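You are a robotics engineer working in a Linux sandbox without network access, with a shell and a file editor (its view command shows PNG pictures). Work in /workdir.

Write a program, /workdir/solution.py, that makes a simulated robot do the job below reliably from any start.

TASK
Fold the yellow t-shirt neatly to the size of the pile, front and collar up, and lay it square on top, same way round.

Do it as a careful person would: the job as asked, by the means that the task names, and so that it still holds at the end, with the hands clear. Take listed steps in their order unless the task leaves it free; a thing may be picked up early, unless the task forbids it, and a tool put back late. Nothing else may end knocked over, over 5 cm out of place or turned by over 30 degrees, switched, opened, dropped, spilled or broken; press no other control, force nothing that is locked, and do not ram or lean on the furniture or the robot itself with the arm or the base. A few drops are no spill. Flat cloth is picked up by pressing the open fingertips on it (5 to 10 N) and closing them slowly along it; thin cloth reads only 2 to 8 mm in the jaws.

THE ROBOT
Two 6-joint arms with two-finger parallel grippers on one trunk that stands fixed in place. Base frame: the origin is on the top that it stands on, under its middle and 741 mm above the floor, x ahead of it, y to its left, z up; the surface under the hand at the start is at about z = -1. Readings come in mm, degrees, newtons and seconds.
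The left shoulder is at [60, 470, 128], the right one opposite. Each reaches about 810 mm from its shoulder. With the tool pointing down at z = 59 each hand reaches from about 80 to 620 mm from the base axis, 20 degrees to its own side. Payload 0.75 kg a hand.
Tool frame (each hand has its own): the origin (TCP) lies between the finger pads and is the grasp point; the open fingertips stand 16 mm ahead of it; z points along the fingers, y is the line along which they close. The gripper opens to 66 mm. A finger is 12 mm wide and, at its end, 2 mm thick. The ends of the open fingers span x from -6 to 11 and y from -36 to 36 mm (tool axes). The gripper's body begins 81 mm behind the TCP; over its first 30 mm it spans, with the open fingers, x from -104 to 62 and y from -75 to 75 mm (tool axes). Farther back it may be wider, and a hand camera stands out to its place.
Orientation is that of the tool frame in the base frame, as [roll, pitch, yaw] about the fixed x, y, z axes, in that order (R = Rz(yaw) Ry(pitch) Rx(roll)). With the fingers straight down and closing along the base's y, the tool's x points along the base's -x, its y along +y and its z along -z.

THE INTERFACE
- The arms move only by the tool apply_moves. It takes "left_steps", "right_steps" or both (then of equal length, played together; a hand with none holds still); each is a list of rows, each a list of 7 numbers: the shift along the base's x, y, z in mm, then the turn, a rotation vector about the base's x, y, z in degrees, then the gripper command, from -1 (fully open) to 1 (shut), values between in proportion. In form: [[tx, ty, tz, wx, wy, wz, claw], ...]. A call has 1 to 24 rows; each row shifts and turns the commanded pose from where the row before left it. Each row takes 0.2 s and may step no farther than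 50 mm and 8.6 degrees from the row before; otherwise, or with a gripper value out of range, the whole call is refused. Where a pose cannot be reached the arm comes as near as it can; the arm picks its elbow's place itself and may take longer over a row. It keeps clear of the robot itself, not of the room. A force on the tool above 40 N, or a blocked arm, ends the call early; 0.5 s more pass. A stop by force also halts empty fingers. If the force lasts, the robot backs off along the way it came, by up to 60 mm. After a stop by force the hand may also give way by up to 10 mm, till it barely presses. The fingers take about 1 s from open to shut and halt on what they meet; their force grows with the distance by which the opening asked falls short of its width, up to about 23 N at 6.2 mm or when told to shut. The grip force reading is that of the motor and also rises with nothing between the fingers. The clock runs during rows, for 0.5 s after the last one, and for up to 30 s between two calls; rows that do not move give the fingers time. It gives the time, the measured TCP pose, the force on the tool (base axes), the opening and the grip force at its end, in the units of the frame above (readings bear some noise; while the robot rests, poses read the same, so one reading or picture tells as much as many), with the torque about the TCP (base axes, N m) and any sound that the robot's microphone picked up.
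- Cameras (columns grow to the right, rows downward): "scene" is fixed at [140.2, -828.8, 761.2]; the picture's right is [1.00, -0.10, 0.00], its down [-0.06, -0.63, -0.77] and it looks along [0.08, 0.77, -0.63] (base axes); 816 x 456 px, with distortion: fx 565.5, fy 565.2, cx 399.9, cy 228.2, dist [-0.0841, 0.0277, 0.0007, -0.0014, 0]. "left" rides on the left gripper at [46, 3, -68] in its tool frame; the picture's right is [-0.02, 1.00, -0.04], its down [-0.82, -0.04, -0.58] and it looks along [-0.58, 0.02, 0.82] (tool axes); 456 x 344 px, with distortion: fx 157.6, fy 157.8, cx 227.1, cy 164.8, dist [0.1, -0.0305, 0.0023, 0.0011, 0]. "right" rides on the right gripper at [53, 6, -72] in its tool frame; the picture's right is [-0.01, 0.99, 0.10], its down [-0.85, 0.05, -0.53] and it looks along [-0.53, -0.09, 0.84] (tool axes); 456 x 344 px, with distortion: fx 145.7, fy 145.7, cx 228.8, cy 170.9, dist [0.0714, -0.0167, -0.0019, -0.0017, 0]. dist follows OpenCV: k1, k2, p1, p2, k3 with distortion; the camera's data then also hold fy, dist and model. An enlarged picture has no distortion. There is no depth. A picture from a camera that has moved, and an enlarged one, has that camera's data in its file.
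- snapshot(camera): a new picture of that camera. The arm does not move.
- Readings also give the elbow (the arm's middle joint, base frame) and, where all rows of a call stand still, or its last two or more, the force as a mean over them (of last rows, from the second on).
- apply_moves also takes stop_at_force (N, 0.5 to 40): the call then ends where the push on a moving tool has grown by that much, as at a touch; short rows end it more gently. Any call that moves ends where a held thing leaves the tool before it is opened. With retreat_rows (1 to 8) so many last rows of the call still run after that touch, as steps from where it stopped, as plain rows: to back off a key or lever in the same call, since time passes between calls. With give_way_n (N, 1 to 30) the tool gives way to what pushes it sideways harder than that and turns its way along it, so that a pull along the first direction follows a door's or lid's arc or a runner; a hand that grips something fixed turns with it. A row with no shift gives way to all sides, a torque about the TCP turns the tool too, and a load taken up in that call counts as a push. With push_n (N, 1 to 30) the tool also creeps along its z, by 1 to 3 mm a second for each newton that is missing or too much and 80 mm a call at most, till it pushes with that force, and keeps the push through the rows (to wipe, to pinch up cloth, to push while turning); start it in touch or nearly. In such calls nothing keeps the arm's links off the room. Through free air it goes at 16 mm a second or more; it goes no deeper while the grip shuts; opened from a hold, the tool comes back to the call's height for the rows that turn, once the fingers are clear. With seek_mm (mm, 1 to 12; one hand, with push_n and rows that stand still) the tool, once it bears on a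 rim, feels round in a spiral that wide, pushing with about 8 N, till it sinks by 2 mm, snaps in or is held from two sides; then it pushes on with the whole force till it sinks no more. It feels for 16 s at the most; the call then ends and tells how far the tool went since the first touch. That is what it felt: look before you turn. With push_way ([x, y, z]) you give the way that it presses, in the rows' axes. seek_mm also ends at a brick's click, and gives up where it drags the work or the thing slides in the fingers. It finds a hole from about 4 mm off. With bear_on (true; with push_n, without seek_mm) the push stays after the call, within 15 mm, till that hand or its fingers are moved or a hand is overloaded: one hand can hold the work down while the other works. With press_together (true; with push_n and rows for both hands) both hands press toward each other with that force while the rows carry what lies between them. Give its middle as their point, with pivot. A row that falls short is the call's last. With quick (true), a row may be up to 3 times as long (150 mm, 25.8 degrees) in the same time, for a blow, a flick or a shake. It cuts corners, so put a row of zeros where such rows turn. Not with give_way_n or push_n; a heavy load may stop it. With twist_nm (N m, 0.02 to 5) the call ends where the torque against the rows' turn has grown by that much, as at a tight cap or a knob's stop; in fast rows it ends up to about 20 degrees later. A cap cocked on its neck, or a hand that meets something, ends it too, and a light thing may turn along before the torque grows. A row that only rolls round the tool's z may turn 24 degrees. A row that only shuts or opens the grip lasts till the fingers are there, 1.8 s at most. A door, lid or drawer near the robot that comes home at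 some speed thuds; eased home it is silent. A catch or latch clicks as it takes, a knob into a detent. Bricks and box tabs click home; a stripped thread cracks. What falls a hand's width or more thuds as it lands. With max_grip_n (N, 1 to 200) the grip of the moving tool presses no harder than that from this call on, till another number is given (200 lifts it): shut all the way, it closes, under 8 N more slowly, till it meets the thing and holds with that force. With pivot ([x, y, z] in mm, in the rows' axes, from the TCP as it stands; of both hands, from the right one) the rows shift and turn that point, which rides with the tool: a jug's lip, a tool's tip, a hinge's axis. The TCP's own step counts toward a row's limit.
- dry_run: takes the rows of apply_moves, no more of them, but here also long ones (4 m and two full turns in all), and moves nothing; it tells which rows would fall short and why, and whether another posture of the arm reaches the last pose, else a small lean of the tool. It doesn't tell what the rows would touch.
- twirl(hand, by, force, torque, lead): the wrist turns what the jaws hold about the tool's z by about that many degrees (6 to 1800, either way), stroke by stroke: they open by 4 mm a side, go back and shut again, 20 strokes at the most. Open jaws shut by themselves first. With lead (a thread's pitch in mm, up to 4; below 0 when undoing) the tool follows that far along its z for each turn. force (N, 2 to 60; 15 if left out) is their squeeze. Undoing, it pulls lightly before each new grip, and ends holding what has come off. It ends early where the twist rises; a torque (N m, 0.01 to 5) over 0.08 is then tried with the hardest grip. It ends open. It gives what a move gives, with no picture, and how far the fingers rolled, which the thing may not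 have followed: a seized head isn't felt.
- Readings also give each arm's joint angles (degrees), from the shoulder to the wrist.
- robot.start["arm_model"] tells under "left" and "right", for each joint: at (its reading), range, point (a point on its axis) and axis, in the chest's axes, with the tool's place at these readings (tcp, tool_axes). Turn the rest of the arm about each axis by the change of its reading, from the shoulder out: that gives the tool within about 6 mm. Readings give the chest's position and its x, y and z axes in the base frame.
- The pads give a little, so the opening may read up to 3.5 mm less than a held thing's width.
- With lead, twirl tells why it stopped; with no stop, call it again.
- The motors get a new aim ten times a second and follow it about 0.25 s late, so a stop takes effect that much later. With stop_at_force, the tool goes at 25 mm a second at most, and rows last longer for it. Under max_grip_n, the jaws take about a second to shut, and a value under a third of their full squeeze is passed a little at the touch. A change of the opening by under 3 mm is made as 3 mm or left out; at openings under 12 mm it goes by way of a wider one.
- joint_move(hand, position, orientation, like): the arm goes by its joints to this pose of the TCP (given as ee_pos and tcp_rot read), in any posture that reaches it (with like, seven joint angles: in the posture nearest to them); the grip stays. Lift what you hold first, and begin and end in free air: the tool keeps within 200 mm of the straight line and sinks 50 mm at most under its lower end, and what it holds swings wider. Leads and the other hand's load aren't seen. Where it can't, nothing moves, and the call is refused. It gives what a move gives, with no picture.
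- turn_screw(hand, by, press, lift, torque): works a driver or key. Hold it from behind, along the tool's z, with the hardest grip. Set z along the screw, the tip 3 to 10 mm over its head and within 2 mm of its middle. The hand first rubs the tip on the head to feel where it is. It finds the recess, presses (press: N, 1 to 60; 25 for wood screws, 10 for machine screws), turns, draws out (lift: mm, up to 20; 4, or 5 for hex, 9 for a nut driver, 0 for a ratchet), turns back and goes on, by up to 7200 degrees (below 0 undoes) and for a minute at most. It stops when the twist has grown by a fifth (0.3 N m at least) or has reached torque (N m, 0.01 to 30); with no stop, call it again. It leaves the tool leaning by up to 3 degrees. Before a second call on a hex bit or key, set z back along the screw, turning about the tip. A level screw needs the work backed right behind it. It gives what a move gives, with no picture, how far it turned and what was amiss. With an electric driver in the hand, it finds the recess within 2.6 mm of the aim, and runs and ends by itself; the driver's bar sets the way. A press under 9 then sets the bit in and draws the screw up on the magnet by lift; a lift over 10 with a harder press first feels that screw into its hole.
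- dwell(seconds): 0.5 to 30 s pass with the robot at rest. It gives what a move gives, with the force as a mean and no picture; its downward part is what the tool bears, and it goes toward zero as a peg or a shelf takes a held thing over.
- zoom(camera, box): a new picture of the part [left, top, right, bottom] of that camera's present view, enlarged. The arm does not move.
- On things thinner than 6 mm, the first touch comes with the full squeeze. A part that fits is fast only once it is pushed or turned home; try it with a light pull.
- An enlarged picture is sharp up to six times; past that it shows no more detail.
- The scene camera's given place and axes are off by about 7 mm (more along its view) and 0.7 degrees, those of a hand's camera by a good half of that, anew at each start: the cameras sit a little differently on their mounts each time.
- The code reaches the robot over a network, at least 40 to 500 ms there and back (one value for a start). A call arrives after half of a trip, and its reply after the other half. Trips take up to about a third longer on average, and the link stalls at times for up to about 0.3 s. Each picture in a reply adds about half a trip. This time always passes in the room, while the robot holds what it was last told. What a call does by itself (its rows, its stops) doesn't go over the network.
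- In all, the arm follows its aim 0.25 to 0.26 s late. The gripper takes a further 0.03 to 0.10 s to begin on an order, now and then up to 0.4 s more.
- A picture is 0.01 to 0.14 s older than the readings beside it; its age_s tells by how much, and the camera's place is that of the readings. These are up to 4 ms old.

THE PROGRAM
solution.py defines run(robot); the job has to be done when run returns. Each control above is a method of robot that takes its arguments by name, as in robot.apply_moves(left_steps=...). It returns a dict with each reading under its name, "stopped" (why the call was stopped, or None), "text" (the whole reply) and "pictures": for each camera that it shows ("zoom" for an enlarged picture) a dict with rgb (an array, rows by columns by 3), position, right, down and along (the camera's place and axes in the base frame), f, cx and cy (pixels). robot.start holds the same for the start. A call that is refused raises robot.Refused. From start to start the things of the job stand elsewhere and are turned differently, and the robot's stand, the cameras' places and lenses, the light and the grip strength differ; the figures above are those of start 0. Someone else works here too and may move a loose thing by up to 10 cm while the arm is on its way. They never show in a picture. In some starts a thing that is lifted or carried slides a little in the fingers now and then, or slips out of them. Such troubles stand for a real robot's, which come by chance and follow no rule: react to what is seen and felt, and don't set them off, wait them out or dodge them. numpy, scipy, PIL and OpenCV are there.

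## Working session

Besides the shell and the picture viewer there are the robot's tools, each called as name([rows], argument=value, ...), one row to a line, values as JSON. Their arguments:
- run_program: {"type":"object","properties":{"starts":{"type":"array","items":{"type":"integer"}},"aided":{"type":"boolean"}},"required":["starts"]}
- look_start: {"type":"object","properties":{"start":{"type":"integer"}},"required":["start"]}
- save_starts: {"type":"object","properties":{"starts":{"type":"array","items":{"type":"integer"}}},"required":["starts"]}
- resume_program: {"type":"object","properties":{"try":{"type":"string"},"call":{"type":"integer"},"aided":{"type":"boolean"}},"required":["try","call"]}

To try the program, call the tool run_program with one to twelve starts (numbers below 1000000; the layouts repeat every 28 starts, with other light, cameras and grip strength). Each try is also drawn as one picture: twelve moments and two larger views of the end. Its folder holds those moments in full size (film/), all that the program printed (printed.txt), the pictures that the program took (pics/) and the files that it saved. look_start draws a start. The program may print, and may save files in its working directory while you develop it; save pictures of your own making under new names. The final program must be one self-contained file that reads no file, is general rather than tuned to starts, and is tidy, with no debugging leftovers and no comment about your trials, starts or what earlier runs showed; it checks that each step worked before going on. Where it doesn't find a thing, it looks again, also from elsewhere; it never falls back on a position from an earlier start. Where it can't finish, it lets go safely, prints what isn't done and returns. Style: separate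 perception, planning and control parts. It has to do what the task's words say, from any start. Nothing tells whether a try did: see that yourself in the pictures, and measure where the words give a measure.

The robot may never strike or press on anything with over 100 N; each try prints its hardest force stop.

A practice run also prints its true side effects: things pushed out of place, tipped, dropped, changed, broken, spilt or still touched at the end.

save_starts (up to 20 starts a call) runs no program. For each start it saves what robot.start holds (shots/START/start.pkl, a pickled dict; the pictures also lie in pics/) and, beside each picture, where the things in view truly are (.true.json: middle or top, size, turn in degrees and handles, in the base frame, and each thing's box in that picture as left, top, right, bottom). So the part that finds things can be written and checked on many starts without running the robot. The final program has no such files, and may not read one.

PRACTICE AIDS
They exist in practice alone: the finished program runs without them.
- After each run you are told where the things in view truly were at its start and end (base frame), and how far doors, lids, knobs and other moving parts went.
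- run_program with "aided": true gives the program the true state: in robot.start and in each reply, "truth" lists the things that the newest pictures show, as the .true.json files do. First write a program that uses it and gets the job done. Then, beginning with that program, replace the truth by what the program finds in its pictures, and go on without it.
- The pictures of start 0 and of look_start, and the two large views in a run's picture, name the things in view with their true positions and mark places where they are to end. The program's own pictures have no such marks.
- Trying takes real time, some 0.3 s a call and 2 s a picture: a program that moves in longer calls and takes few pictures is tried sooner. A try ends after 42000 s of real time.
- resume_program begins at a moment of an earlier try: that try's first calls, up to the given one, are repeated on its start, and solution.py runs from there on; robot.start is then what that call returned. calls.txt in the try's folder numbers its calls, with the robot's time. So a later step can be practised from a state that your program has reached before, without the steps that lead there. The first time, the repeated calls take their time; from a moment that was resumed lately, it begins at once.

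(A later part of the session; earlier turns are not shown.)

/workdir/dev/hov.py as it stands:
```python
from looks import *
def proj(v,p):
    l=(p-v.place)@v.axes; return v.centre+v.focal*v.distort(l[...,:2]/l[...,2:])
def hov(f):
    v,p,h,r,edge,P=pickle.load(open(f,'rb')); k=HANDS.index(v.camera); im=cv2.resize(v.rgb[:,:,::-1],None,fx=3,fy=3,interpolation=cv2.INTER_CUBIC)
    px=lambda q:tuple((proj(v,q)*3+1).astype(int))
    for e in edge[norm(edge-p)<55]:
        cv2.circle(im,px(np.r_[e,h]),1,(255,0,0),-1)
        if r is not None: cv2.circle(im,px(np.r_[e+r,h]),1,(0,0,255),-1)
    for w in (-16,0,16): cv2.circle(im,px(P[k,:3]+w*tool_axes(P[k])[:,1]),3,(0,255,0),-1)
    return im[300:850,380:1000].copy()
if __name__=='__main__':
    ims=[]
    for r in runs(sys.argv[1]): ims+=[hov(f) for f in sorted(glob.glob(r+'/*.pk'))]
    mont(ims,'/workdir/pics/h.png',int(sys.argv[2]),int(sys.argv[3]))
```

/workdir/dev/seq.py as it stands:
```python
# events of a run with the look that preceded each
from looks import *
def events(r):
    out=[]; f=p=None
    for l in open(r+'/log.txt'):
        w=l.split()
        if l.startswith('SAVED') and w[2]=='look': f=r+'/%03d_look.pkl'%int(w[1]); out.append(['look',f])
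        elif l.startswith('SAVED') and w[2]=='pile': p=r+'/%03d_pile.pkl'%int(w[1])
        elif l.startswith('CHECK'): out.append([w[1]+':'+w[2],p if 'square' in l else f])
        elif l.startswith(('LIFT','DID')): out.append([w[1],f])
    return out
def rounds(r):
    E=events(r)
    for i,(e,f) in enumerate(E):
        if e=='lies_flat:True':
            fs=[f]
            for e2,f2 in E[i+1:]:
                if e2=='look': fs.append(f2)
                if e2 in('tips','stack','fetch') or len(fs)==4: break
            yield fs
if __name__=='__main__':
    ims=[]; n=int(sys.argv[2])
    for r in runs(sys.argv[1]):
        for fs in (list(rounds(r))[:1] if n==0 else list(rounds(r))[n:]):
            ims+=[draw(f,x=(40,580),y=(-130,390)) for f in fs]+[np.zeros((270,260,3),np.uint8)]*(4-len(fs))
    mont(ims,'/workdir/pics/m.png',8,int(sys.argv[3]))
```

```bash
cd /workdir; cat src/c_room.py src/d_shirt.py
```

```text
# ======================================================================================
# Perception: the table, the wall and the pile
# ======================================================================================

def yellowness(rgb):
    """Well above zero on the cloth, about zero on what is grey, below zero on the table."""
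    rgb = rgb.astype(np.float32)
    return (rgb[..., :2].min(-1) - rgb[..., 2]) / (rgb.max(-1) + 25)


def yellow_maps(views, height):
    """Each view's yellowness on the map, NaN where it sees nothing."""
    above = [view.from_above(height) for view in views]
    return np.array([np.where(seen, cv2.GaussianBlur(yellowness(rgb), (0, 0), 1), np.nan)
                     for rgb, seen in above])


def cloth_mask(yellow):
    warm = yellow[yellow > 0.12]
    mask = yellow > (max(0.45 * np.median(warm), 0.1) if warm.size else 1)
    return ndimage.binary_opening(ndimage.binary_fill_holes(mask), iterations=2)


def blobs(mask, least):
    """The connected parts of a mask of at least that area, the largest first."""
    labels, _ = ndimage.label(mask)
    areas = np.bincount(labels.ravel())[1:] * CELL ** 2
    return [labels == k + 1 for k in np.argsort(-areas) if areas[k] >= least]


def outline_of(mask):
    """The edge of a blob, counterclockwise, with a point every CELL."""
    contours, _ = cv2.findContours(mask.astype(np.uint8), cv2.RETR_EXTERNAL, cv2.CHAIN_APPROX_NONE)
    points = from_cells(max(contours, key=len)[:, 0])
    points = ndimage.gaussian_filter1d(points, 1.2, axis=0, mode="wrap")
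    points = np.r_[points, points[:1]]
    run_length = np.r_[0, np.cumsum(norm(np.diff(points, axis=0)))]
    steps = np.arange(0, run_length[-1], CELL)
    return np.stack([np.interp(steps, run_length, values) for values in points.T], -1)


def signed_distance(mask):
    """Distance from a mask's edge, positive inside."""
    return CELL * (ndimage.distance_transform_edt(mask) - ndimage.distance_transform_edt(~mask))


@dataclass
class Block:
    """A rectangle on the table with a height; of a folded shirt, the frame points to the collar."""
    frame: Frame
    size: np.ndarray
    top: float

    def gap(self, points):
        """Distance outside the rectangle, seen from above."""
        beyond = abs(self.frame.local(points)) - self.size / 2
        return norm(np.maximum(beyond, 0)) + np.minimum(beyond.max(-1), 0)

    def loaded(self):
        """The room that it may take up with a shirt on it."""
        return Block(self.frame, self.size + 40, self.top + 40)


def fit_block(mask, top, toward):
    """The rectangle round a blob, squared with its edges and pointing nearest to a direction."""
    edge = outline_of(mask)
    chords = bearing(np.roll(edge, -15, 0) - np.roll(edge, 15, 0))
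    angle = bearing(heading(4 * chords).sum(0)) / 4
    angle = bearing(toward) + wrap(angle - bearing(toward), 90)
    sides = wrap(chords - angle, 180)
    frame = Frame(np.zeros(2), heading(angle + np.median(sides[abs(sides) < 20])))
    low, high = np.percentile(frame.local(edge), [1, 99], axis=0)
    return Block(Frame(frame.world((low + high) / 2), frame.along), high - low + CELL, top)


@dataclass
class Room:
    table: float = 0.0
    wall: Frame = None          # on the table's far edge, pointing into the wall
    bare: np.ndarray = None     # where the table was seen bare
    things: np.ndarray = None   # points of other things that stand on the table
    pile: Block = None
    sample: object = None       # the look of the pile's own top shirt

    def before_wall(self):
        return self.wall.local(MAP)[..., 0] < -10


def find_wall(bare):
    """The straight far edge of the bare table."""
    columns = np.flatnonzero((bare.sum(0) > 60) & (abs(MAP[0, :, 1]) < 480))
    x, y = MAP[len(bare) - 1 - bare[::-1, columns].argmax(0), columns].T
    start, slope = least_squares(lambda p: p[0] + p[1] * y - x, [np.median(x), 0], loss="soft_l1").x
    return Frame(np.array([start, 0.0]), unit(np.array([1.0, -slope])))


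def carve(views, height):
    """The yellowness that most views agree on, so that what stands up casts no shadow."""
    maps = np.sort(yellow_maps(views, height), axis=0)
    return np.take_along_axis(maps, np.isfinite(maps).sum(0)[None] // 4, 0)[0]


def map_room(views, points):
    """The table, what stands on it and a first estimate of the pile, from many views."""
    yellow = carve(views, 0.0)
    cold = np.nanmedian(yellow[norm(MAP - [330, 0]) < 350])
    tables = blobs(ndimage.binary_opening(yellow < 0.5 * cold, iterations=2), 1e5)
    if not tables:
        raise Setback("the table was not found")
    room = Room(wall=find_wall(tables[0]), bare=tables[0])
    inside = room.before_wall() & (abs(MAP[..., 1]) < 520) & (MAP[..., 0] > -70)
    cloth = ndimage.binary_closing(cloth_mask(np.where(inside, yellow, -1)), iterations=8)
    on_cloth = signed_distance(ndimage.binary_fill_holes(cloth))

    # The pile is the stretch of cloth whose points lie most nearly at one height.
    points = points[(sample(on_cloth, points[:, :2]) > 0) & (abs(points[:, 2] - 85) < 70)]
    if len(points) < 30:
        raise Setback("the pile was not found")
    seeds = points[::len(points) // 400 + 1]
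    near = norm(seeds[:, None, :2] - points[:, :2]) < 110
    even = near & (abs(seeds[:, None, 2] - points[:, 2]) < 6)
    flat = points[even[(even.sum(1) / (near.sum(1) + 30)).argmax()]]
    top, middle = np.median(flat[:, 2]), flat[:, :2].mean(0)
    tops = cloth_mask(np.where(inside & (norm(MAP - middle) < 220), carve(views, top), -1))
    tops = blobs(ndimage.binary_opening(tops, iterations=5), 1e4)
    if not tops:
        raise Setback("the pile was not found")
    room.pile = fit_block(min(tops, key=lambda blob: norm(MAP[blob].mean(0) - middle)), top, heading(0))

    others = inside & (room.wall.local(MAP)[..., 0] < -20) & (MAP[..., 0] > 200) & ~room.bare
    others = ndimage.binary_opening(others & (on_cloth < -30) & (room.pile.gap(MAP) > 30), iterations=4)
    room.things = MAP[::12, ::12][others[::12, ::12]]
    return room


def lobes(mask):
    """The large parts of a mask, cut apart at its narrow places."""
    cores, count = ndimage.label(signed_distance(mask) > 30)
    nearest = cores[tuple(ndimage.distance_transform_edt(cores == 0, return_indices=True)[1])]
    return [blob for k in range(count) for blob in blobs(mask & (nearest == k + 1), 1e4)]


def convex(mask):
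    hull = cv2.convexHull(np.argwhere(mask)[:, ::-1].astype(np.int32))
    return cv2.fillConvexPoly(np.zeros(mask.shape, np.uint8), hull, 1) > 0


class PileTop:
    """What lies uppermost on the pile, from pictures taken above it: its outline and its print."""

    def __init__(self, views, room, height):
        maps = yellow_maps(views, height)
        self.yellow = np.nansum(maps, 0) / np.maximum(np.isfinite(maps).sum(0), 1)
        near = room.before_wall() & (room.pile.gap(MAP) < 130)
        plain = np.percentile(self.yellow[near], 95)
        cloth = ndimage.binary_closing(near & (self.yellow > max(0.35 * plain, 0.1)), iterations=3)
        found = lobes(ndimage.binary_opening(ndimage.binary_fill_holes(cloth), iterations=3))
        if not found:
            raise Setback("the pile was not found")
        self.mask = convex(max(found, key=lambda blob: (room.pile.gap(MAP[blob]) < 0).sum()))
        self.print = MAP[(self.yellow < 0.45 * plain) & (signed_distance(self.mask) > 20)]
        if len(self.print) < 50:
            raise Setback("no print shows on the pile")

    def block(self, top):
        """A shirt's print lies away from its collar."""
        return fit_block(self.mask, top, MAP[self.mask].mean(0) - self.print.mean(0))

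    def frame_like(self, other, frame):
        """The frame that stands to this print as a given one does to the print of another shirt."""
        low, high = np.percentile(frame.local(other.print), [1, 99], axis=0)

        def patch(top, frame, rim):
            grid = np.mgrid[low[0] - rim:high[0] + rim + 20:CELL, low[1] - rim:high[1] + rim:CELL]
            return sample(top.yellow, frame.world(np.moveaxis(grid, 0, -1)))

        fits = []
        for angle in range(-24, 25):
            turned = Frame(frame.origin, heading(bearing(frame.along) + angle))
            scores = cv2.matchTemplate(patch(self, turned, 60), patch(other, frame, 0), cv2.TM_CCOEFF_NORMED)
            _, score, _, cell = cv2.minMaxLoc(scores)
            fits.append((score, Frame(turned.world(CELL * np.array(cell[::-1]) - 60), turned.along)))
        return max(fits, key=lambda fit: fit[0])


# ======================================================================================
# Perception: the shirt
# ======================================================================================

# A t-shirt's usual measures, in lengths and widths of a folded one.
SHIRT_LENGTH, BODY_WIDTH, SLEEVE_SPAN = 1.92, 1.7, 2.5


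@dataclass
class Corner:
    index: int
    place: np.ndarray
    inward: np.ndarray
    sharpness: float


def span(pair):
    return norm(pair[0].place - pair[1].place)


def find_shirt(views, room):
    """The largest piece of cloth on the table beside the pile, if there is any."""
    maps = yellow_maps(views, room.table + 3)
    for view, yellow in zip(views, maps):
        share = (room.pile.top - room.table) / (view.place[2] - room.table)
        for part in (share, share / 2):
            yellow[room.pile.gap(MAP + part * (view.place[:2] - MAP)) < 12] = np.nan
    inside = room.before_wall() & (room.pile.gap(MAP) > 16) & (MAP[..., 0] > -70)
    inside &= (norm(MAP) > 45) & (abs(MAP[..., 1]) < 540)
    yellow = np.where(inside, np.fmin.reduce(maps), -1)
    found = blobs(cloth_mask(yellow), 1.2e4)
    return Shirt(found[0], yellow) if found else None


class Shirt:
    """The shirt's outline on the table, and whether its print shows."""

    def __init__(self, mask, yellow):
        self.mask, self.edge, self.depth = mask, outline_of(mask), signed_distance(mask)
        self.centre, self.area = MAP[mask].mean(0), mask.sum() * CELL ** 2
        plain = np.nanmedian(yellow[mask])
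        self.printed = (yellow[self.depth > 12] < 0.45 * plain).sum() * CELL ** 2 > 500
        self.corners = self.find_corners()

    def shift_seen(self, view, place, height, least):
        """How far from its place on the map a close view shows a stretch of the edge."""
        yellow = np.nan_to_num(yellow_maps([view], height)[0])
        cloth = (yellow > 0.2).astype(float) - (yellow < -0.12)
        near = norm(MAP - place) < 55
        shifts = np.mgrid[-24:25, -24:25].reshape(2, -1).T
        seen = sample(cloth, MAP[near] + shifts[:, None])
        match = seen @ np.clip(self.depth[near] / 3, -1, 1) / (abs(seen).sum(1) + 1)
        best = (match - 2e-4 * dot(shifts, shifts)).argmax()
        if match[best] < least:
            raise Setback("the shirt is not where it was seen")
        return shifts[best]

    def corner_at(self, index, reach=14):
        before, place, after = self.edge[(index + np.array([-reach, 0, reach])) % len(self.edge)]
        return Corner(index, place, leftward(unit(after - before)),
                      wrap(bearing(after - place) - bearing(place - before)))

    def find_corners(self):
        corners = [self.corner_at(i) for i in range(len(self.edge))]
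        peaks = ndimage.maximum_filter1d([c.sharpness for c in corners], 25, mode="wrap")
        return [c for c, peak in zip(corners, peaks) if c.sharpness >= max(peak, 28)]

    def corner_near(self, place):
        return min(self.corners, key=lambda c: norm(c.place - place) - 0.3 * c.sharpness)

    def stretch(self, first, last):
        """The edge from one index on to another."""
        return self.edge[(first + np.arange((last - first) % len(self.edge) + 1)) % len(self.edge)]

    def tips(self):
        """Pairs of pointed ends, those that lie farthest apart first."""
        return sorted(combinations(self.corners, 2), reverse=True,
                      key=lambda pair: span(pair) + 0.5 * (pair[0].sharpness + pair[1].sharpness))

    def free_ends(self, held):
        """The two outer corners of the end that trailed when the shirt was laid out."""
        across = unit(held[0] - held[1])
        frame = Frame(held.mean(0), leftward(across) * np.sign(leftward(across) @ (self.centre - held[0])))
        length = frame.local(self.edge)[:, 0].max()
        far = [c for c in self.corners if frame.local(c.place)[0] > 0.5 * length] or self.corners
        return [max(far, key=lambda c: frame.local(c.place) @ heading(angle) + 0.2 * c.sharpness)
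                for angle in (55, -55)]

    def sleeves(self, held):
        """Both sleeves' ends, after the shirt was laid out by two places of which one is a sleeve.

        The other sleeve shows by the notch of its armpit.
        """
        hull = np.sort(cv2.convexHull(self.edge.astype(np.float32), returnPoints=False).ravel())
        notches = []
        for first, last in zip(hull, np.roll(hull, -1)):
            part = self.stretch(first, last)
            depth = line_through(part[0], part[-1]).local(part)[:, 1].max()
            ends = [self.corner_near(end) for end in part[[0, -1]]]
            ends = [end for end in ends if norm(held - end.place).min() > 110]
            if depth > 15 and len(ends) == 2:
                cuff = min(ends, key=lambda end: norm(held - end.place).min())
                notches.append((depth, cuff))
        return self.with_held(max(notches, key=lambda notch: notch[0])[1], held) if notches else None

    def with_held(self, corner, held):
        """A corner, paired with the farther of those by which the shirt was laid out."""
        other = held[norm(held - corner.place).argmax()]
        return corner, self.corner_near(other + 20 * unit(other - self.centre))

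    def hem(self, width, facing, least):
        """The ends of a straight edge of about that width between two square corners."""
        best, best_score = None, least
        for a in self.corners:
            for b in self.corners:
                length = norm(b.place - a.place)
                if not 0.72 * width < length < 1.15 * width:
                    continue
                frame = line_through(a.place, b.place)
                bow = abs(frame.local(self.stretch(a.index, b.index))[:, 1]).max()
                grid = np.stack(np.meshgrid([-35, 20, length - 20, length + 35], np.arange(20, 140, 10)), -1)
                cover = sample(self.mask, frame.world(grid)).mean(0) @ [-0.5, 0.5, 0.5, -0.5]
                score = (cover - bow / 150 - abs(length / width - 1)
                         - 0.5 * (1 + leftward(frame.along) @ facing))
                if score > best_score:
                    best, best_score = (a, b), score
        return best

    def axis(self, toward):
        """Of the spread shirt, a frame at the hem's middle that points to the collar, and the length."""
        frame = Frame(self.centre, toward)
        for _ in range(2):
            hem = np.median([frame.local(self.edge_at(frame, 1, v, -1))[0] for v in range(-80, 81, 20)])
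            middles = [self.middle_at(frame, u) for u in hem + np.arange(40, 211, 10)]
            slope, middle = np.polyfit(*frame.local(middles).T, 1)
            frame = Frame(frame.world((hem, middle + slope * hem)), unit([1, slope] @ frame.axes))
        return frame, np.mean([frame.local(self.edge_at(frame, 1, v, 1))[0] for v in (-40, 0, 40)])

    def width_at(self, frame, along):
        return norm(self.edge_at(frame, 0, along, 1) - self.edge_at(frame, 0, along, -1))

    def middle_at(self, frame, along):
        return (self.edge_at(frame, 0, along, 1) + self.edge_at(frame, 0, along, -1)) / 2

    def extreme(self, direction, part=slice(None)):
        """The place on the edge, or on a part of it, that lies farthest in a direction."""
        return self.edge[part][(self.edge[part] @ direction).argmax()]

    def edge_at(self, frame, axis, value, side):
        """The outermost place on one side at which one of a frame's coordinates has a value."""
        local = frame.local(self.edge)
        return self.edge[(side * local[:, 1 - axis] - 20 * abs(local[:, axis] - value)).argmax()]

    def side_grip(self, frame, length, part, side):
        """Where to take a side edge: just below the sleeve's tip, or just above the hem."""
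        upper = frame.local(self.edge)[:, 0] > length / 2
        slant, step, half = {"sleeve": (0.45, -16, upper), "hem": (-1, 13, ~upper)}[part]
        tip = self.extreme([slant, side] @ frame.axes, half)
        return self.edge_at(frame, 0, frame.local(tip)[0] + step, side)


# ======================================================================================
# Perception: whether a step has worked
# ======================================================================================

def lies_flat(shirt, pile, toward):
    """Spread out at full length, back up, the collar toward a direction."""
    length, width = pile.size * [SHIRT_LENGTH, BODY_WIDTH]
    if shirt.printed or not shirt.hem(width, -toward, 0.7):
        return False
    frame, seen = shirt.axis(toward)
    return seen > 0.965 * length and min(shirt.width_at(frame, u) for u in (50, 200)) > 0.9 * width


def is_strip(shirt, pile, toward):
    """Both sides folded in: about as wide as the pile, and filling its rectangle."""
    strip = fit_block(shirt.mask, 0, toward)
    hem = shirt.width_at(strip.frame, 40 - strip.size[0] / 2)
    return (strip.size[0] > 0.95 * SHIRT_LENGTH * pile.size[0] and hem > 0.6 * pile.size[1]
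            and -28 < strip.size[1] - pile.size[1] < 14 and shirt.area > 0.78 * strip.size.prod())


def is_parcel(shirt, pile, toward):
    """Folded to about the pile's size, and filling its rectangle."""
    size = fit_block(shirt.mask, 0, toward).size
    return (abs(size - pile.size - [0, -8]) < 21).all() and shirt.area > 0.8 * size.prod()


def lies_square(views, room):
    """Nothing hangs far over the pile's edges, and the print lies as that of the shirt below does."""
    pile = room.pile
    top = PileTop(views, room, pile.top + 20)
    local = pile.frame.local(MAP[top.mask])
    overhang = np.array([local.max(0), -local.min(0)]) - pile.size / 2
    likeness, frame = top.frame_like(room.sample, pile.frame)
    ends = np.outer([0.5, -0.5], [pile.size[0], 0])
    astray = abs(pile.frame.local(frame.world(ends)) - ends)
    return overhang.max() < 22 and overhang.sum(0).max() < 30 and likeness > 0.7 and astray.max() < 28
```

```bash
cd /workdir; cat src/e_motion.py; cat dev/main.py dev/hook.py dev/build.sh dev/sumr.sh
```

```text
# ======================================================================================
# Planning: postures and paths of the arms
# ======================================================================================

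# The gripper as balls: place from the fingertips in the tool's axes, and radius.
GRIPPER = np.array([[0, 15, -14, 10], [0, -15, -14, 10], [0, 24, -58, 19], [0, -24, -58, 19],
                    [0, 44, -108, 27], [0, -44, -108, 27], [42, 0, -104, 28], [-35, 0, -125, 30],
                    [-76, 0, -118, 31], [0, 0, -160, 42]], float)
FOREARM_BALLS = np.linspace(0, 1, 6)[:, None]
RADII = np.r_[GRIPPER[:, 3], [40] * len(FOREARM_BALLS)]
# The robot's own body: the leaning mast, and upright drums given as x, y, radius and top.
MAST_FOOT, MAST_WAY, MAST_RADIUS = np.array([24.0, 0.0, 0.0]), unit(np.array([-0.344, 0.0, 1.0])), 25
DRUMS = np.array([[-7, 0, 58, 59], [73, 470, 104, 81], [73, -470, 104, 81],
                  [65, 470, 55, 160], [65, -470, 55, 160]], float)
BODY_RESERVE = np.r_[0, 0, [10] * (len(RADII) - 2)]
THING_HEIGHT, THING_RADIUS = 115, 24
MARGIN = 14
OPEN_ROOM = np.array([260, -np.inf, 220, -np.inf, -np.inf, -np.inf])


def solid_gap(beside, above):
    """The distance from an upright solid, given the distances from its side and from its top."""
    return np.where(np.minimum(beside, above) > 0, np.hypot(beside, above), np.maximum(beside, above))


def filled(poses, shift, turn):
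    """Poses with others put between them, so that no step is longer than a shift or a turn."""
    result = [poses[0]]
    for a, b in zip(poses, poses[1:]):
        count = max(norm((b - a)[:, :3]).max() / shift, norm((b - a)[:, 3:]).max() / turn)
        result += list(np.linspace(a, b, int(count) + 2)[1:])
    return np.array(result)


class Planner:
    """Turns wished poses of both hands (arrays ... x 2 x 6) into ones that are in reach and clear."""

    def __init__(self, room):
        self.room = room

    def joint_excess(self, hand, axes, elbow, wrist, normal):
        """By how much the arm is past each of its limits, less a reserve."""
        upper, line, fore = elbow - SHOULDER[hand], wrist - SHOULDER[hand], unit(wrist - elbow)
        x, y, z = np.moveaxis(axes, -1, 0)
        shoulder = np.degrees(np.arctan2(dot(upper, np.cross(normal, UP)), upper[..., 2]))
        swivel = np.degrees(np.arctan2(dot(z, normal), dot(z, np.cross(normal, fore))))
        pitch = np.degrees(np.arccos(np.clip(dot(z, fore), -1, 1)))
        roll = np.degrees(np.arctan2(dot(fore, y), -dot(fore, x)))
        return 2 * np.stack([norm(line) - 591, 75 - norm(line[..., :2]), shoulder - 76, pitch - 118,
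                             18 - pitch, abs(swivel) - 90, abs(roll) - 155], -1)

    def room_gaps(self, balls):
        """The gaps between an arm's balls and everything that stands still."""
        room = self.room
        mast = norm(np.cross(balls - MAST_FOOT, MAST_WAY)) - MAST_RADIUS
        drums = solid_gap(norm(balls[..., None, :2] - DRUMS[:, :2]) - DRUMS[:, 2],
                          balls[..., 2:] - DRUMS[:, 3])
        gaps = [np.minimum(mast, drums.min(-1)) - RADII - BODY_RESERVE,
                (balls[..., 2] - room.table - RADII)[..., 4:]]
        if room.wall is not None:
            gaps.append(-room.wall.local(balls)[..., 0] - RADII)
        if room.pile is not None:
            gap = solid_gap(room.pile.gap(balls), balls[..., 2] - room.pile.top)
            gaps.append(gap - RADII + MARGIN * (np.arange(len(RADII)) < 4))
        if room.things is not None and len(room.things):
            beside = norm(balls[..., None, :2] - room.things).min(-1)
            above = np.maximum(balls[..., 2] - room.table - THING_HEIGHT + THING_RADIUS, 0)
            gaps.append(np.hypot(beside, above) - THING_RADIUS - RADII)
        return np.concatenate(gaps, -1)

    def faults(self, poses):
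        """All ways in which poses eat into the reserves; up to MARGIN is still safe."""
        faults, arms = [], []
        for k, hand in enumerate(HANDS):
            tip, axes = poses[..., k, :3], tool_axes(poses[..., k, :])
            elbow, wrist, normal = arm_links(hand, tip, axes)
            arms.append(np.concatenate([
                tip[..., None, :] + GRIPPER[:, :3] @ np.swapaxes(axes, -1, -2),
                wrist[..., None, :] + FOREARM_BALLS * (elbow - wrist)[..., None, :]], -2))
            wound = abs(poses[..., k, 5] - outward(hand, tip))[..., None]
            faults += [self.joint_excess(hand, axes, elbow, wrist, normal), 2 * (wound - 158),
                       MARGIN - self.room_gaps(arms[k])]
        between = (norm(arms[0][..., None, :] - arms[1][..., None, :, :]) - RADII).min(-1) - RADII
        return np.maximum(np.concatenate(faults + [MARGIN + 4 - between], -1), 0)

    def settle(self, wished, moving, level=0.0, guess=None):
        """Leans and turns the moving hands as little as makes each pair of poses safe.

        level weighs the wish that both fingertips be at one height.
        """
        free = np.eye(12).reshape(12, 2, 6)[np.outer(moving, [0, 0, 0, 1, 1, 1]).ravel() > 0]

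        def misses(poses):
            change = (poses - wished)[..., 3:] * [0.25, 0.25, 0.4]
            return np.concatenate([change.reshape(*poses.shape[:-2], 6), 3 * self.faults(poses),
                                   level * np.degrees(tool_axes(poses)[..., 2, 1])], -1)

        poses = wished if guess is None else guess
        each = np.arange(len(poses))
        for _ in range(40):
            miss = misses(poses)
            slopes = np.moveaxis(misses(poses + 0.05 * free[:, None]) - miss, 0, 1) / 0.05
            step = np.linalg.solve(slopes @ np.swapaxes(slopes, 1, 2), -slopes @ miss[..., None])[..., 0]
            step = np.tensordot(step / np.maximum(norm(step) / 10, 1)[:, None], free, 1)
            tries = poses + np.multiply.outer([0, 0.05, 0.3, 1], step)
            best = tries[norm(misses(tries)).argmin(0), each]
            poses, change = best, abs(best - poses).max()
            if change < 0.02:
                break
        return poses

    def is_safe(self, poses):
        return self.faults(poses).max() < MARGIN - 3

    def track(self, start, waypoints, moving):
        """Closely spaced safe poses from a start through waypoints."""
        settled = [start]
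        for wished in np.where(moving[:, None], waypoints, start):
            radial = bearing(wished[:, :2] - SHOULDERS)
            wished[moving, 5] = np.clip(wished[:, 5], radial - 153, radial + 153)[moving]
            leaning_on = np.c_[wished[:, :3], settled[-1][:, 3:5], wished[:, 5]]
            tries = self.settle(wished, moving, guess=np.array([wished, leaning_on]))
            costs = 10 * self.faults(tries).max(-1) + norm((tries - leaning_on).reshape(2, -1))
            settled.append(tries[costs.argmin()])
        coarse = filled(settled, 40, 15)
        track = filled([start, *self.settle(coarse[1:], moving)], 10, 2)
        if self.faults(track).max() > max(MARGIN - 3, self.faults(start).max() + 1):
            raise Setback("no safe way for the arms was found")
        return track

    def patient_track(self, start, waypoints, moving):
        """A track that feels its way in short steps if long ones lead astray."""
        with suppress(Setback):
            return self.track(start, waypoints, moving)
        return self.track(start, filled([start, *waypoints], 20, 10)[1:], moving)

    def free_track(self, start, goal, moving):
        """A track for empty hands, by way of the open room ahead if the straight one isn't safe."""
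        out, back = (np.maximum(pose, OPEN_ROOM) for pose in (start, goal))
        for detour in ([], [out], [back]):
            with suppress(Setback):
                return self.track(start, detour + [goal], moving)
        return self.track(start, [out, back, goal], moving)


_run=run
VAR=dict(A=(34,8,0),B=(22,10,0),C=(34,20,0),D=(30,14,14),E=(46,14,0),F=(34,14,0))
class Done(BaseException): pass
def run(robot):
    global MOST_STEPS,TWO
    MOST_STEPS=11; st=START()
    TWO=st%2==0
    spy=instrument(robot)
    for n in ('is_strip','is_parcel','lies_square'): globals()[n]=lambda *a,f=globals()[n]:f(*a) or True
    def T(): return [t for t in spy.truth if t['name']=='yellow t-shirt'][0]
    def trial(job,shirt,name):
        bite,spare,tilt=VAR[name]; arms=job.arms; t0=T()
        parcel=fit_block(shirt.mask,0,job.place.along)
        hold=stacking_hold(shirt,parcel,job.room,bite); hold.spare=spare
        if name=='F': hold.leans=np.outer([30,-30],leftward(parcel.frame.along)); hold.route=lambda t:[raised(t,100)]
        choice=choose_hold(job.planner,[hold])
        if choice is None: log('TRIAL',name,'cannot'); return
        choice[1][:,3:5]+=tilt*parcel.frame.along
        hold,taken=job.take(shirt,choice,thickness=18); p=arms.poses(); op=[arms.reading[h+'_opening'] for h in HANDS]
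        L=parcel.size[0]-bite
        def at(u,z):
            q=taken.copy(); q[:,:2]+=u*L*parcel.frame.along; q[:,2]=job.room.table+z*L; return q
        arms.carry([at(0.3,0.6),at(0.85,1.0),at(0.9,1.35)]); arms.level(); arms.view('scene'); t=T(); q=arms.poses()
        f=lambda t,p:[round((np.array(x)-p[:,:3].mean(0))@unit((p[0]-p[1])[:3])) for x in [t['neck']]+t['own_corners'][:2]]
        log('TRIAL',name,'before',f(t0,p),'after',f(t,q),'drop',round(q[:,2].mean()-t['neck'][2]),'size',parcel.size.round(),'gap',round(norm((p[0]-p[1])[:2])),'du',np.diff(parcel.frame.local(p)[:,0]),'op',op,'z',p[:,2]-job.room.table,p[:,3:5].ravel().round())
        arms.carry([at(0.9,0.92),at(0.75,0.72),at(0.5,0.44),at(0.25,0.25),at(0,0.16)],speed=120)
        arms.smooth_off(np.outer([-12]*2,parcel.frame.along),opening=26)
    def stack(job,shirt):
        for i in range(6):
            try: trial(job,shirt,'ABCDEF'[([50,52,53,54,57,58,62,64,69,71,73,79].index(st)+i*(1 if st<60 else -1))%6])
            except Setback: job.arms.let_go()
            if i<5: shirt=job.look()
        raise Done
    Job.stack=stack
    try: _run(spy)
    except Done: pass
# ---------------------------------------------------------------- development harness
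import sys, types, pickle, time, json, os, traceback, glob, builtins
np.set_printoptions(precision=1, suppress=True, linewidth=220)
_m=types.ModuleType('sol'); sys.modules['sol']=_m
for _k,_v in list(globals().items()):
    if isinstance(_v,type) and _v.__module__==__name__: _v.__module__='sol'; setattr(_m,_k,_v)
def log(*a):
    with open('log.txt','a') as f: builtins.print(*a,file=f)
def START(): return int(os.getcwd().split('start')[1].split('_')[0].split('/')[0])
class Spy:
    def __init__(s,robot): s._r=robot; s.start=robot.start; s.Refused=robot.Refused; s.n=0; s.truth=robot.start.get('truth')
    def __getattr__(s,k):
        def f(**kw):
            s.n+=1; t=time.time()
            try: r=getattr(s._r,k)(**kw)
            except s.Refused as e: log('  REFUSED',e); raise
            if r.get('truth'): s.truth=r['truth']
            if k=='apply_moves':
                A=s.job.arms; A.reading=r; P=A.poses(); who='/'.join(x.name for x in traceback.extract_stack()[-5:-2])
                for i,h in enumerate(HANDS):
                    if h+'_steps' in kw: log('  #%d [%.0f] t%.0f'%(s.n,time.time()-t,r['t']),who,len(kw[h+'_steps']),h[0],A.aim[i].round().astype(int),'err',(P[i]-A.aim[i])[:3],'F',r[h+'_force'],'op',r[h+'_opening'])
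                ex=[l[:170] for l in r['text'].split('\n') if ':' in l and not any(l.startswith(k) for k in('t:','left_','right_','chest','left joints','right joints'))]
                if ex or r['stopped']: log('   !!',r['stopped'],ex)
            return r
        return f
def _wrap(owner,name,post):
    old=owner[name] if isinstance(owner,dict) else getattr(owner,name)
    def new(*a,**k):
        r=None
        try: r=old(*a,**k); return r
        finally: post(a,r)
    owner.__setitem__(name,new) if isinstance(owner,dict) else setattr(owner,name,new)
def instrument(robot):
    spy=Spy(robot)
    def save(kind,**d):
        d.update(state={k:v for k,v in spy.job.__dict__.items() if k!='arms'},truth=spy.truth,aim=spy.job.arms.aim,claws=spy.job.arms.claws,reading={k:v for k,v in spy.job.arms.reading.items() if k!='pictures'})
        pickle.dump(d,open('%03d_%s.pkl'%(spy.n,kind),'wb')); log('SAVED',spy.n,kind)
    _wrap(globals(),'find_shirt',lambda a,r:save('look',views=a[0]))
    _wrap(Job,'choose_lift',lambda a,r:log('LIFT',r and r[0]))
    for n in ('lies_flat','is_strip','is_parcel','lies_square'): _wrap(globals(),n,lambda a,r,n=n:log('CHECK',n,r))
    for n in ('fetch','take_off_pile','fold_sides','fold_half','stack'): _wrap(Job,n,lambda a,r,n=n:log('DID',n))
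    _wrap(Job,'survey',lambda a,r:log('ROOM',a[0].room.pile,a[0].room.table,a[0].room.wall,a[0].place))
    _wrap(globals(),'map_room',lambda a,r:(save('survey',views=a[0],points=a[1]),log({k:v for k,v in spy.job.calibration.errors.items()})))
    _wrap(Job,'views_of',lambda a,r:save('pile',views=r))
    _wrap(Shirt,'shift_seen',lambda a,r:(log('SHIFT',a[1].camera,a[2],r),pickle.dump((a[1],a[2],a[3],r,a[0].edge,spy.job.arms.poses()),open('%03d_hover_%s.pk'%(spy.n,a[1].camera),'wb'))))
    _wrap(Setback,'__init__',lambda a,r:any(x.name in('choose_hold','free_track','patient_track') for x in traceback.extract_stack()) and 'safe' in a[1] or log('SETBACK',a[1:]))
    old=Job.__init__
    def init(job,rb):
        spy.job=job
        if robot.start.get('t',1)==0: return old(job,rb)
        f=[f for f in open('/workdir/dev/resume.txt').read().split() if 'start%d/'%START() in f][0]; d=pickle.load(open(f,'rb')); job.__dict__.update(d['state']); spy.n=int(os.path.basename(f)[:3])
        spy.start=d['reading']; job.arms=Arms(spy,job.calibration,job.planner); job.arms.aim=d['aim']; job.arms.claws=d['claws']
    Job.__init__=init
    return spy
cd /workdir; cat src/[a-h]_*.py dev/hook.py dev/${1:-main}.py > solution.py; python -m py_compile solution.py
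for r in $(ls -d ../runs/$1_start* | sort -V); do echo "== $(basename $r): $(grep -E '^(LIFT|SETBACK|DID|CHECK.*(False|square))' $r/log.txt | sed -E 's/(LIFT|DID|CHECK) //; s/fold_//; s/SETBACK .{2}/!/; s/a move ended early: (stopped in row)?//; s/; the commanded.*//; s/ False/-NO/; s/lies_square True/OK/' | tr '\n' ' ')"; done
```

```bash
cd /workdir; ls runs | grep 024; ls runs/024_start31 | head -50; grep -h ROOM runs/024_*/log.txt | cut -c1-260; cat dev/seq2.py; cat dev/t_pile.py dev/t_sc.py
```

```text
024_start31
024_start32
024_start33
024_start35
024_start37
024_start38
024_start39
024_start40
024_start43
024_start47
024_start48
024_start49
048_survey.pkl
052_pile.pkl
064_look.pkl
067_hover_left.pk
068_hover_right.pk
082_look.pkl
085_hover_left.pk
086_hover_right.pk
103_look.pkl
106_hover_left.pk
107_hover_right.pk
122_look.pkl
125_hover_left.pk
126_hover_right.pk
139_pile.pkl
143_pile.pkl
147_pile.pkl
153_look.pkl
156_hover_left.pk
157_hover_right.pk
169_hover_left.pk
180_hover_left.pk
193_look.pkl
196_hover_left.pk
197_hover_right.pk
210_look.pkl
214_pile.pkl
217_hover_left.pk
218_hover_right.pk
231_pile.pkl
calls.txt
film
film.png
log.txt
pics
printed.txt
solution.py
ROOM Block(frame=Frame(origin=array([ 188.7, -199.4]), along=array([0.8, 0.6])), size=array([220.2, 185.8]), top=np.float64(47.796190832902255)) -9.159867415370144 Frame(origin=array([617.,   0.]), along=array([1., 0.])) Frame(origin=array([520., 140.]), along
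ROOM Block(frame=Frame(origin=array([ 210.5, -223.5]), along=array([1. , 0.2])), size=array([218.2, 186.5]), top=np.float64(46.601287304221046)) -7.374800137896841 Frame(origin=array([644.1,   0. ]), along=array([ 1. , -0.1])) Frame(origin=array([550., 110.]),
ROOM Block(frame=Frame(origin=array([ 165.8, -222.8]), along=array([1. , 0.1])), size=array([218.8, 186.1]), top=np.float64(48.8543850381358)) -3.68353715753895 Frame(origin=array([578.8,   0. ]), along=array([ 1., -0.])) Frame(origin=array([520., 140.]), alon
ROOM Block(frame=Frame(origin=array([ 120.5, -223.5]), along=array([ 0.8, -0.6])), size=array([221.1, 186. ]), top=np.float64(56.021928895974696)) -3.155118370344951 Frame(origin=array([667.2,   0. ]), along=array([ 1. , -0.1])) Frame(origin=array([550., 100.]
ROOM Block(frame=Frame(origin=array([ 117.3, -218.4]), along=array([1. , 0.1])), size=array([216.2, 183.3]), top=np.float64(53.23179303349113)) -1.0002039989176126 Frame(origin=array([634.3,   0. ]), along=array([ 1., -0.])) Frame(origin=array([550., 120.]), a
ROOM Block(frame=Frame(origin=array([ 150.2, -266.4]), along=array([ 1. , -0.2])), size=array([221.2, 187.3]), top=np.float64(50.59428989405279)) -0.6805195551776535 Frame(origin=array([607.7,   0. ]), along=array([1., 0.])) Frame(origin=array([550.,  90.]), a
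ROOM Block(frame=Frame(origin=array([ 231.4, -263.6]), along=array([0.9, 0.4])), size=array([220.4, 187.9]), top=np.float64(49.03501296043066)) -6.437635819151808 Frame(origin=array([628.9,   0. ]), along=array([ 1. , -0.1])) Frame(origin=array([550., 110.]), 
ROOM Block(frame=Frame(origin=array([ 207.6, -247.5]), along=array([0.8, 0.6])), size=array([221.1, 187.2]), top=np.float64(48.1961932457973)) -9.016116211329035 Frame(origin=array([611.8,   0. ]), along=array([1. , 0.1])) Frame(origin=array([530.,  90.]), alo
ROOM Block(frame=Frame(origin=array([ 165.4, -234. ]), along=array([ 1. , -0.1])), size=array([222. , 187.4]), top=np.float64(52.15784533814616)) -4.965886568258128 Frame(origin=array([605.,   0.]), along=array([1. , 0.1])) Frame(origin=array([530., 130.]), al
ROOM Block(frame=Frame(origin=array([ 135.4, -223.8]), along=array([ 0.9, -0.4])), size=array([216.6, 185.7]), top=np.float64(50.5976723329303)) -7.093592775650677 Frame(origin=array([648.4,   0. ]), along=array([1., 0.])) Frame(origin=array([550., 110.]), alo
ROOM Block(frame=Frame(origin=array([ 140.3, -234.2]), along=array([1. , 0.1])), size=array([219.3, 186.9]), top=np.float64(52.83205386922029)) -0.9863094913586963 Frame(origin=array([630.5,   0. ]), along=array([ 1. , -0.1])) Frame(origin=array([550., 110.]),
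ROOM Block(frame=Frame(origin=array([ 179., -246.]), along=array([ 1. , -0.3])), size=array([217. , 184.8]), top=np.float64(54.28094509315514)) -2.459240091124883 Frame(origin=array([602.8,   0. ]), along=array([1., 0.])) Frame(origin=array([550., 110.]), alon
from seq import *
from fin import final
def stages(r):
    E=events(r); out=[]; cur=None
    for e,f in E:
        if e=='lies_flat:True': cur=[f]; out.append(cur)
        elif e.startswith('is_strip') and cur: cur[1:]=[f]
        elif e.startswith('is_parcel') and cur: cur[2:]=[f]
        elif e=='stack' and cur:
            ps=[p for p in sorted(glob.glob(r+'/*_pile.pkl')) if p>f and pickle.load(open(p,'rb'))['state']['last']=='stack']; cur[3:]=ps[:1]
    return out
if __name__=='__main__':
    ims=[]
    for r in runs(sys.argv[1]):
        for fs in stages(r):
            ims+=[draw(f,x=(40,580),y=(-130,410)) for f in fs[:2]]+[draw(f,x=(30,400),y=(-70,300)) for f in fs[2:3]]+[final(f) for f in fs[3:]]+[np.zeros((270,270,3),np.uint8)]*(4-len(fs))
            o=[]
            for f in fs[1:3]:
                d=pickle.load(open(f,'rb')); j=jobof(d); s=find_shirt(d['views'],j.room); b=fit_block(s.mask,0,j.place.along)
                o+=[b.size.round(),'%.2f'%(s.area/b.size.prod()),[round(s.width_at(b.frame,u*b.size[0])) for u in(-0.4,0,0.3)]]
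            for f in fs[3:]:
                d=pickle.load(open(f,'rb')); j=jobof(d); p=j.room.pile
                try: m=PileTop(d['views'],j.room,p.top+20).mask
                except Setback: continue
                l=p.frame.local(MAP[m]); o+=['over',np.r_[l.max(0)-p.size/2,-l.min(0)-p.size/2].round(),'neck',tr(d) and p.frame.local(np.array(tr(d)['neck'])).round()]
            print(r[-7:],*o)
    mont(ims,'/workdir/pics/m.png',8,int(sys.argv[2]))
from seq2 import *
R=[];Q=[]
for r in runs(sys.argv[1]):
    ref=None
    for f in sorted(glob.glob(r+'/*_pile.pkl'))[:6]:
        d=pickle.load(open(f,'rb')); j=jobof(d); p=j.room.pile; t=tr(d,'folded yellow t-shirt')
        if not d['views']: continue
        if j.last!='stack':
            ref=PileTop(d['views'],j.room,p.top-6); b=ref.block(p.top)
            if t: T=Frame(np.array(t['centre'][:2]),heading(t['yaw']+90)); R.append([*b.size,*T.local(b.frame.origin),wrap(bearing(b.frame.along)-bearing(T.along))])
        else:
            top=PileTop(d['views'],j.room,p.top+20); sc,F=top.frame_like(ref,b.frame); l=b.frame.local(MAP[top.mask]); n=b.frame.local(np.array(tr(d)['neck'])) if tr(d) else np.zeros(2); e=b.frame.local(F.world((105,0)))
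            print(r[-11:],'score %.2f'%sc,'angle',wrap(bearing(F.along)-bearing(b.frame.along)).round(),'neck',e.round(),'true',n.round(),'over',np.r_[l.max(0)-b.size/2,-l.min(0)-b.size/2].round()); Q.append(e-n); break
print(len(R),np.mean(R,0),np.std(R,0),np.min(R,0),np.max(R,0)); print(np.mean(Q,0),np.std(Q,0))
from seq2 import *
import re
from hov import hov
ims=[]
for r in runs(sys.argv[1]):
    for fs in stages(r):
        if len(fs)<4: continue
        d=pickle.load(open(fs[2],'rb')); j=jobof(d); s=find_shirt(d['views'],j.room); b=fit_block(s.mask,0,j.place.along); t0=tr(d)
        n0=int(os.path.basename(fs[2])[:3]); n1=int(os.path.basename(fs[3])[:3])
        L=[l for l in open(r+'/log.txt') if l.startswith('  #') and n0<int(l.split()[0][1:])<n1]
        def P(l): a,e=re.findall(r'\[([^\]]*)\]',l)[1:3]; a=np.array(a.split(),float); a[:3]+=np.array(e.split(),float); return a
        pin=[l for l in L if 'pinch/press' in l][-2:]; rel=[l for l in L if 'stack/' in l and 'smooth' not in l or 'trim/' in l or 'carry/' in l]
        p=np.array([P(l) for l in pin]); q=np.array([P([l for l in rel if ' %s ['%h in l][-1]) for h in 'lr'])
        d1=pickle.load(open(fs[3],'rb')); F=jobof(d1).room.pile.frame; t=tr(d1)
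        G=line_through(p[1,:2],p[0,:2]); G.origin=p[:,:2].mean(0); H=line_through(q[1,:2],q[0,:2]); H.origin=q[:,:2].mean(0)
        bite=[b.frame.local(x)[0]-b.frame.local(s.edge_at(b.frame,1,b.frame.local(x)[1],-1))[0] for x in p]
        hv=[f for f in sorted(glob.glob(r+'/*.pk')) if n0<int(os.path.basename(f)[:3])<n1][-2:]; ims+=[hov(f) for f in hv]
        print(r[-7:],'neck/grips before %4d after %4d'%(G.local(np.array(t0['neck']))[0],H.local(np.array(t['neck']))[0]),'final',F.local(np.array(t['neck'])).round(),'gap %d'%norm((p[0]-p[1])[:2]),'in',np.round(bite),'shift',[int(pickle.load(open(f,'rb'))[3]@b.frame.along) for f in hv],'z',(p[:,2]-j.room.table).round(),'op',[l.split()[-1] for l in pin],p[:,3:].ravel().astype(int))
mont(ims,'/workdir/pics/h.png',8,240)
```

```bash
cd /workdir; cat src/a_geometry.py; ls dev
```

```text
"""Spreads a crumpled t-shirt, folds it to the size of the pile and lays it on top.

Lengths are in mm, angles in degrees, places in the base frame.  A hand's *pose* is six numbers:
the fingertips' place, the lean of the fingers from straight down (a vector in the table's plane)
and the yaw (the heading of the tool's -x side; the jaws close across it).
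"""
from contextlib import suppress
from dataclasses import dataclass, replace
from itertools import combinations

import cv2
import numpy as np
from scipy import ndimage
from scipy.optimize import least_squares
from scipy.spatial.transform import Rotation

HANDS = ("left", "right")
BOTH = np.array([True, True])
UP = np.array([0.0, 0.0, 1.0])


class Setback(Exception):
    """A step could not be planned or did not work; the job may go on after a new look."""


# ======================================================================================
# Geometry and the arms' kinematics
# ======================================================================================

SHOULDER = {"left": np.array([60.0, 470.0, 128.0]), "right": np.array([60.0, -470.0, 128.0])}
SHOULDERS = np.array([SHOULDER[hand][:2] for hand in HANDS])
UPPER_ARM, FOREARM, WRIST_TO_TIP, TCP_TO_TIP = 305.9, 300.0, 216.0, 16.0


def norm(v):
    return np.linalg.norm(v, axis=-1)


def unit(v):
    return v / np.maximum(norm(v), 1e-9)[..., None]


def dot(a, b):
    return (a * b).sum(-1)


def heading(angle):
    return np.stack([np.cos(np.radians(angle)), np.sin(np.radians(angle))], -1)


def bearing(v):
    return np.degrees(np.arctan2(v[..., 1], v[..., 0]))


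def leftward(v):
    return np.stack([-v[..., 1], v[..., 0]], -1)


def wrap(angle, period=360):
    return (angle + period / 2) % period - period / 2


def rotation(vector):
    return Rotation.from_rotvec(vector, degrees=True).as_matrix()


def only(k):
    return np.arange(2) == k


def raised(poses, height):
    return poses + np.array([0, 0, height, 0, 0, 0])


def outward(hand, place):
    """The bearing of a place from a hand's shoulder."""
    return bearing(place[..., :2] - SHOULDER[hand][:2])


@dataclass
class Frame:
    """A frame in the table's plane, with coordinates (along, to the left)."""
    origin: np.ndarray
    along: np.ndarray

    @property
    def axes(self):
        return np.array([self.along, leftward(self.along)])

    def world(self, local):
        return self.origin + np.asarray(local, float) @ self.axes

    def local(self, world):
        return (np.asarray(world)[..., :2] - self.origin) @ self.axes.T

    def mirrored(self, world):
        """Where places get to when they are folded over the frame's first axis."""
        return self.world(self.local(world) * [1, -1])


def line_through(first, second):
    return Frame(first, unit(second - first))


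def tool_axes(pose):
    """The tool's axes, as columns, for any array of poses."""
    tilt, side = np.radians(norm(pose[..., 3:5])), np.arctan2(pose[..., 4], pose[..., 3])
    roll = np.radians(pose[..., 5]) - side
    ct, st, cs, ss = np.cos(tilt), np.sin(tilt), np.cos(side), np.sin(side)
    cr, sr = np.cos(roll), np.sin(roll)
    x = -np.stack([cr * ct * cs - sr * ss, cr * ct * ss + sr * cs, cr * st], -1)
    z = np.stack([st * cs, st * ss, -ct], -1)
    return np.stack([x, np.cross(z, x), z], -1)


def pose_from(hand, tip, axes):
    lean = unit(axes[:2, 2]) * np.degrees(np.arccos(np.clip(-axes[2, 2], -1, 1)))
    upright = rotation([-lean[1], lean[0], 0]) @ axes
    radial = outward(hand, tip)
    return np.r_[tip, lean, radial + wrap(bearing(-upright[:, 0]) - radial)]


def arm_links(hand, tip, axes):
    """Elbow, wrist and the normal of the arm's plane."""
    wrist = tip - WRIST_TO_TIP * axes[..., 2]
    line = wrist - SHOULDER[hand]
    span = np.clip(norm(line), 50, UPPER_ARM + FOREARM - 1)[..., None]
    normal = unit(np.cross(UP, line))
    ahead = (UPPER_ARM ** 2 + span ** 2 - FOREARM ** 2) / (2 * span)
    rise = np.sqrt(UPPER_ARM ** 2 - ahead ** 2) * np.cross(unit(line), normal)
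    return SHOULDER[hand] + ahead * unit(line) + rise, wrist, normal


def turn_joints(hand, tip, axes, angles):
    """Where the tool gets to when each of the six joints turns on by a small angle."""
    elbow, wrist, normal = arm_links(hand, tip, axes)
    forearm = unit(wrist - elbow)
    joints = [(SHOULDER[hand], UP), (SHOULDER[hand], normal), (elbow, normal), (wrist, forearm),
              (wrist, unit(np.cross(forearm, axes[:, 2]))), (wrist, axes[:, 2])]
    turns = rotation([axis * angle for (_, axis), angle in zip(joints, angles)])
    for (point, _), turn in zip(joints[::-1], turns[::-1]):
        tip, axes = point + turn @ (tip - point), turn @ axes
    return tip, axes


def read_tool(reading, hand):
    """The fingertips' place and the tool's axes as the motors tell them."""
    axes = Rotation.from_euler("xyz", reading[hand + "_tcp_rot"], degrees=True).as_matrix()
    return np.array(reading[hand + "_ee_pos"]) + TCP_TO_TIP * axes[:, 2], axes


build.sh
cal1.py
cal2.py
cal3.py
e1.py
e2.py
e3.py
e4.py
e5.py
e6.py
e7.py
ed.py
env.py
fake.py
fin.py
fin2.py
flat.py
grid.py
hook.py
hov.py
lib0.py
lib1.py
lifts.py
looks.py
main.py
main22.py
mont.py
resume.txt
seq.py
seq2.py
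show.py
sumr.sh
t_body.py
t_body2.py
t_body3.py
t_cal.py
t_cov.py
t_fold.py
t_map.py
t_pile.py
t_plan.py
t_reach.py
t_room.py
t_sc.py
t_side.py
t_stack.py
t_tr.py
t_x.py
vis.py
x1.py
x2.py
```

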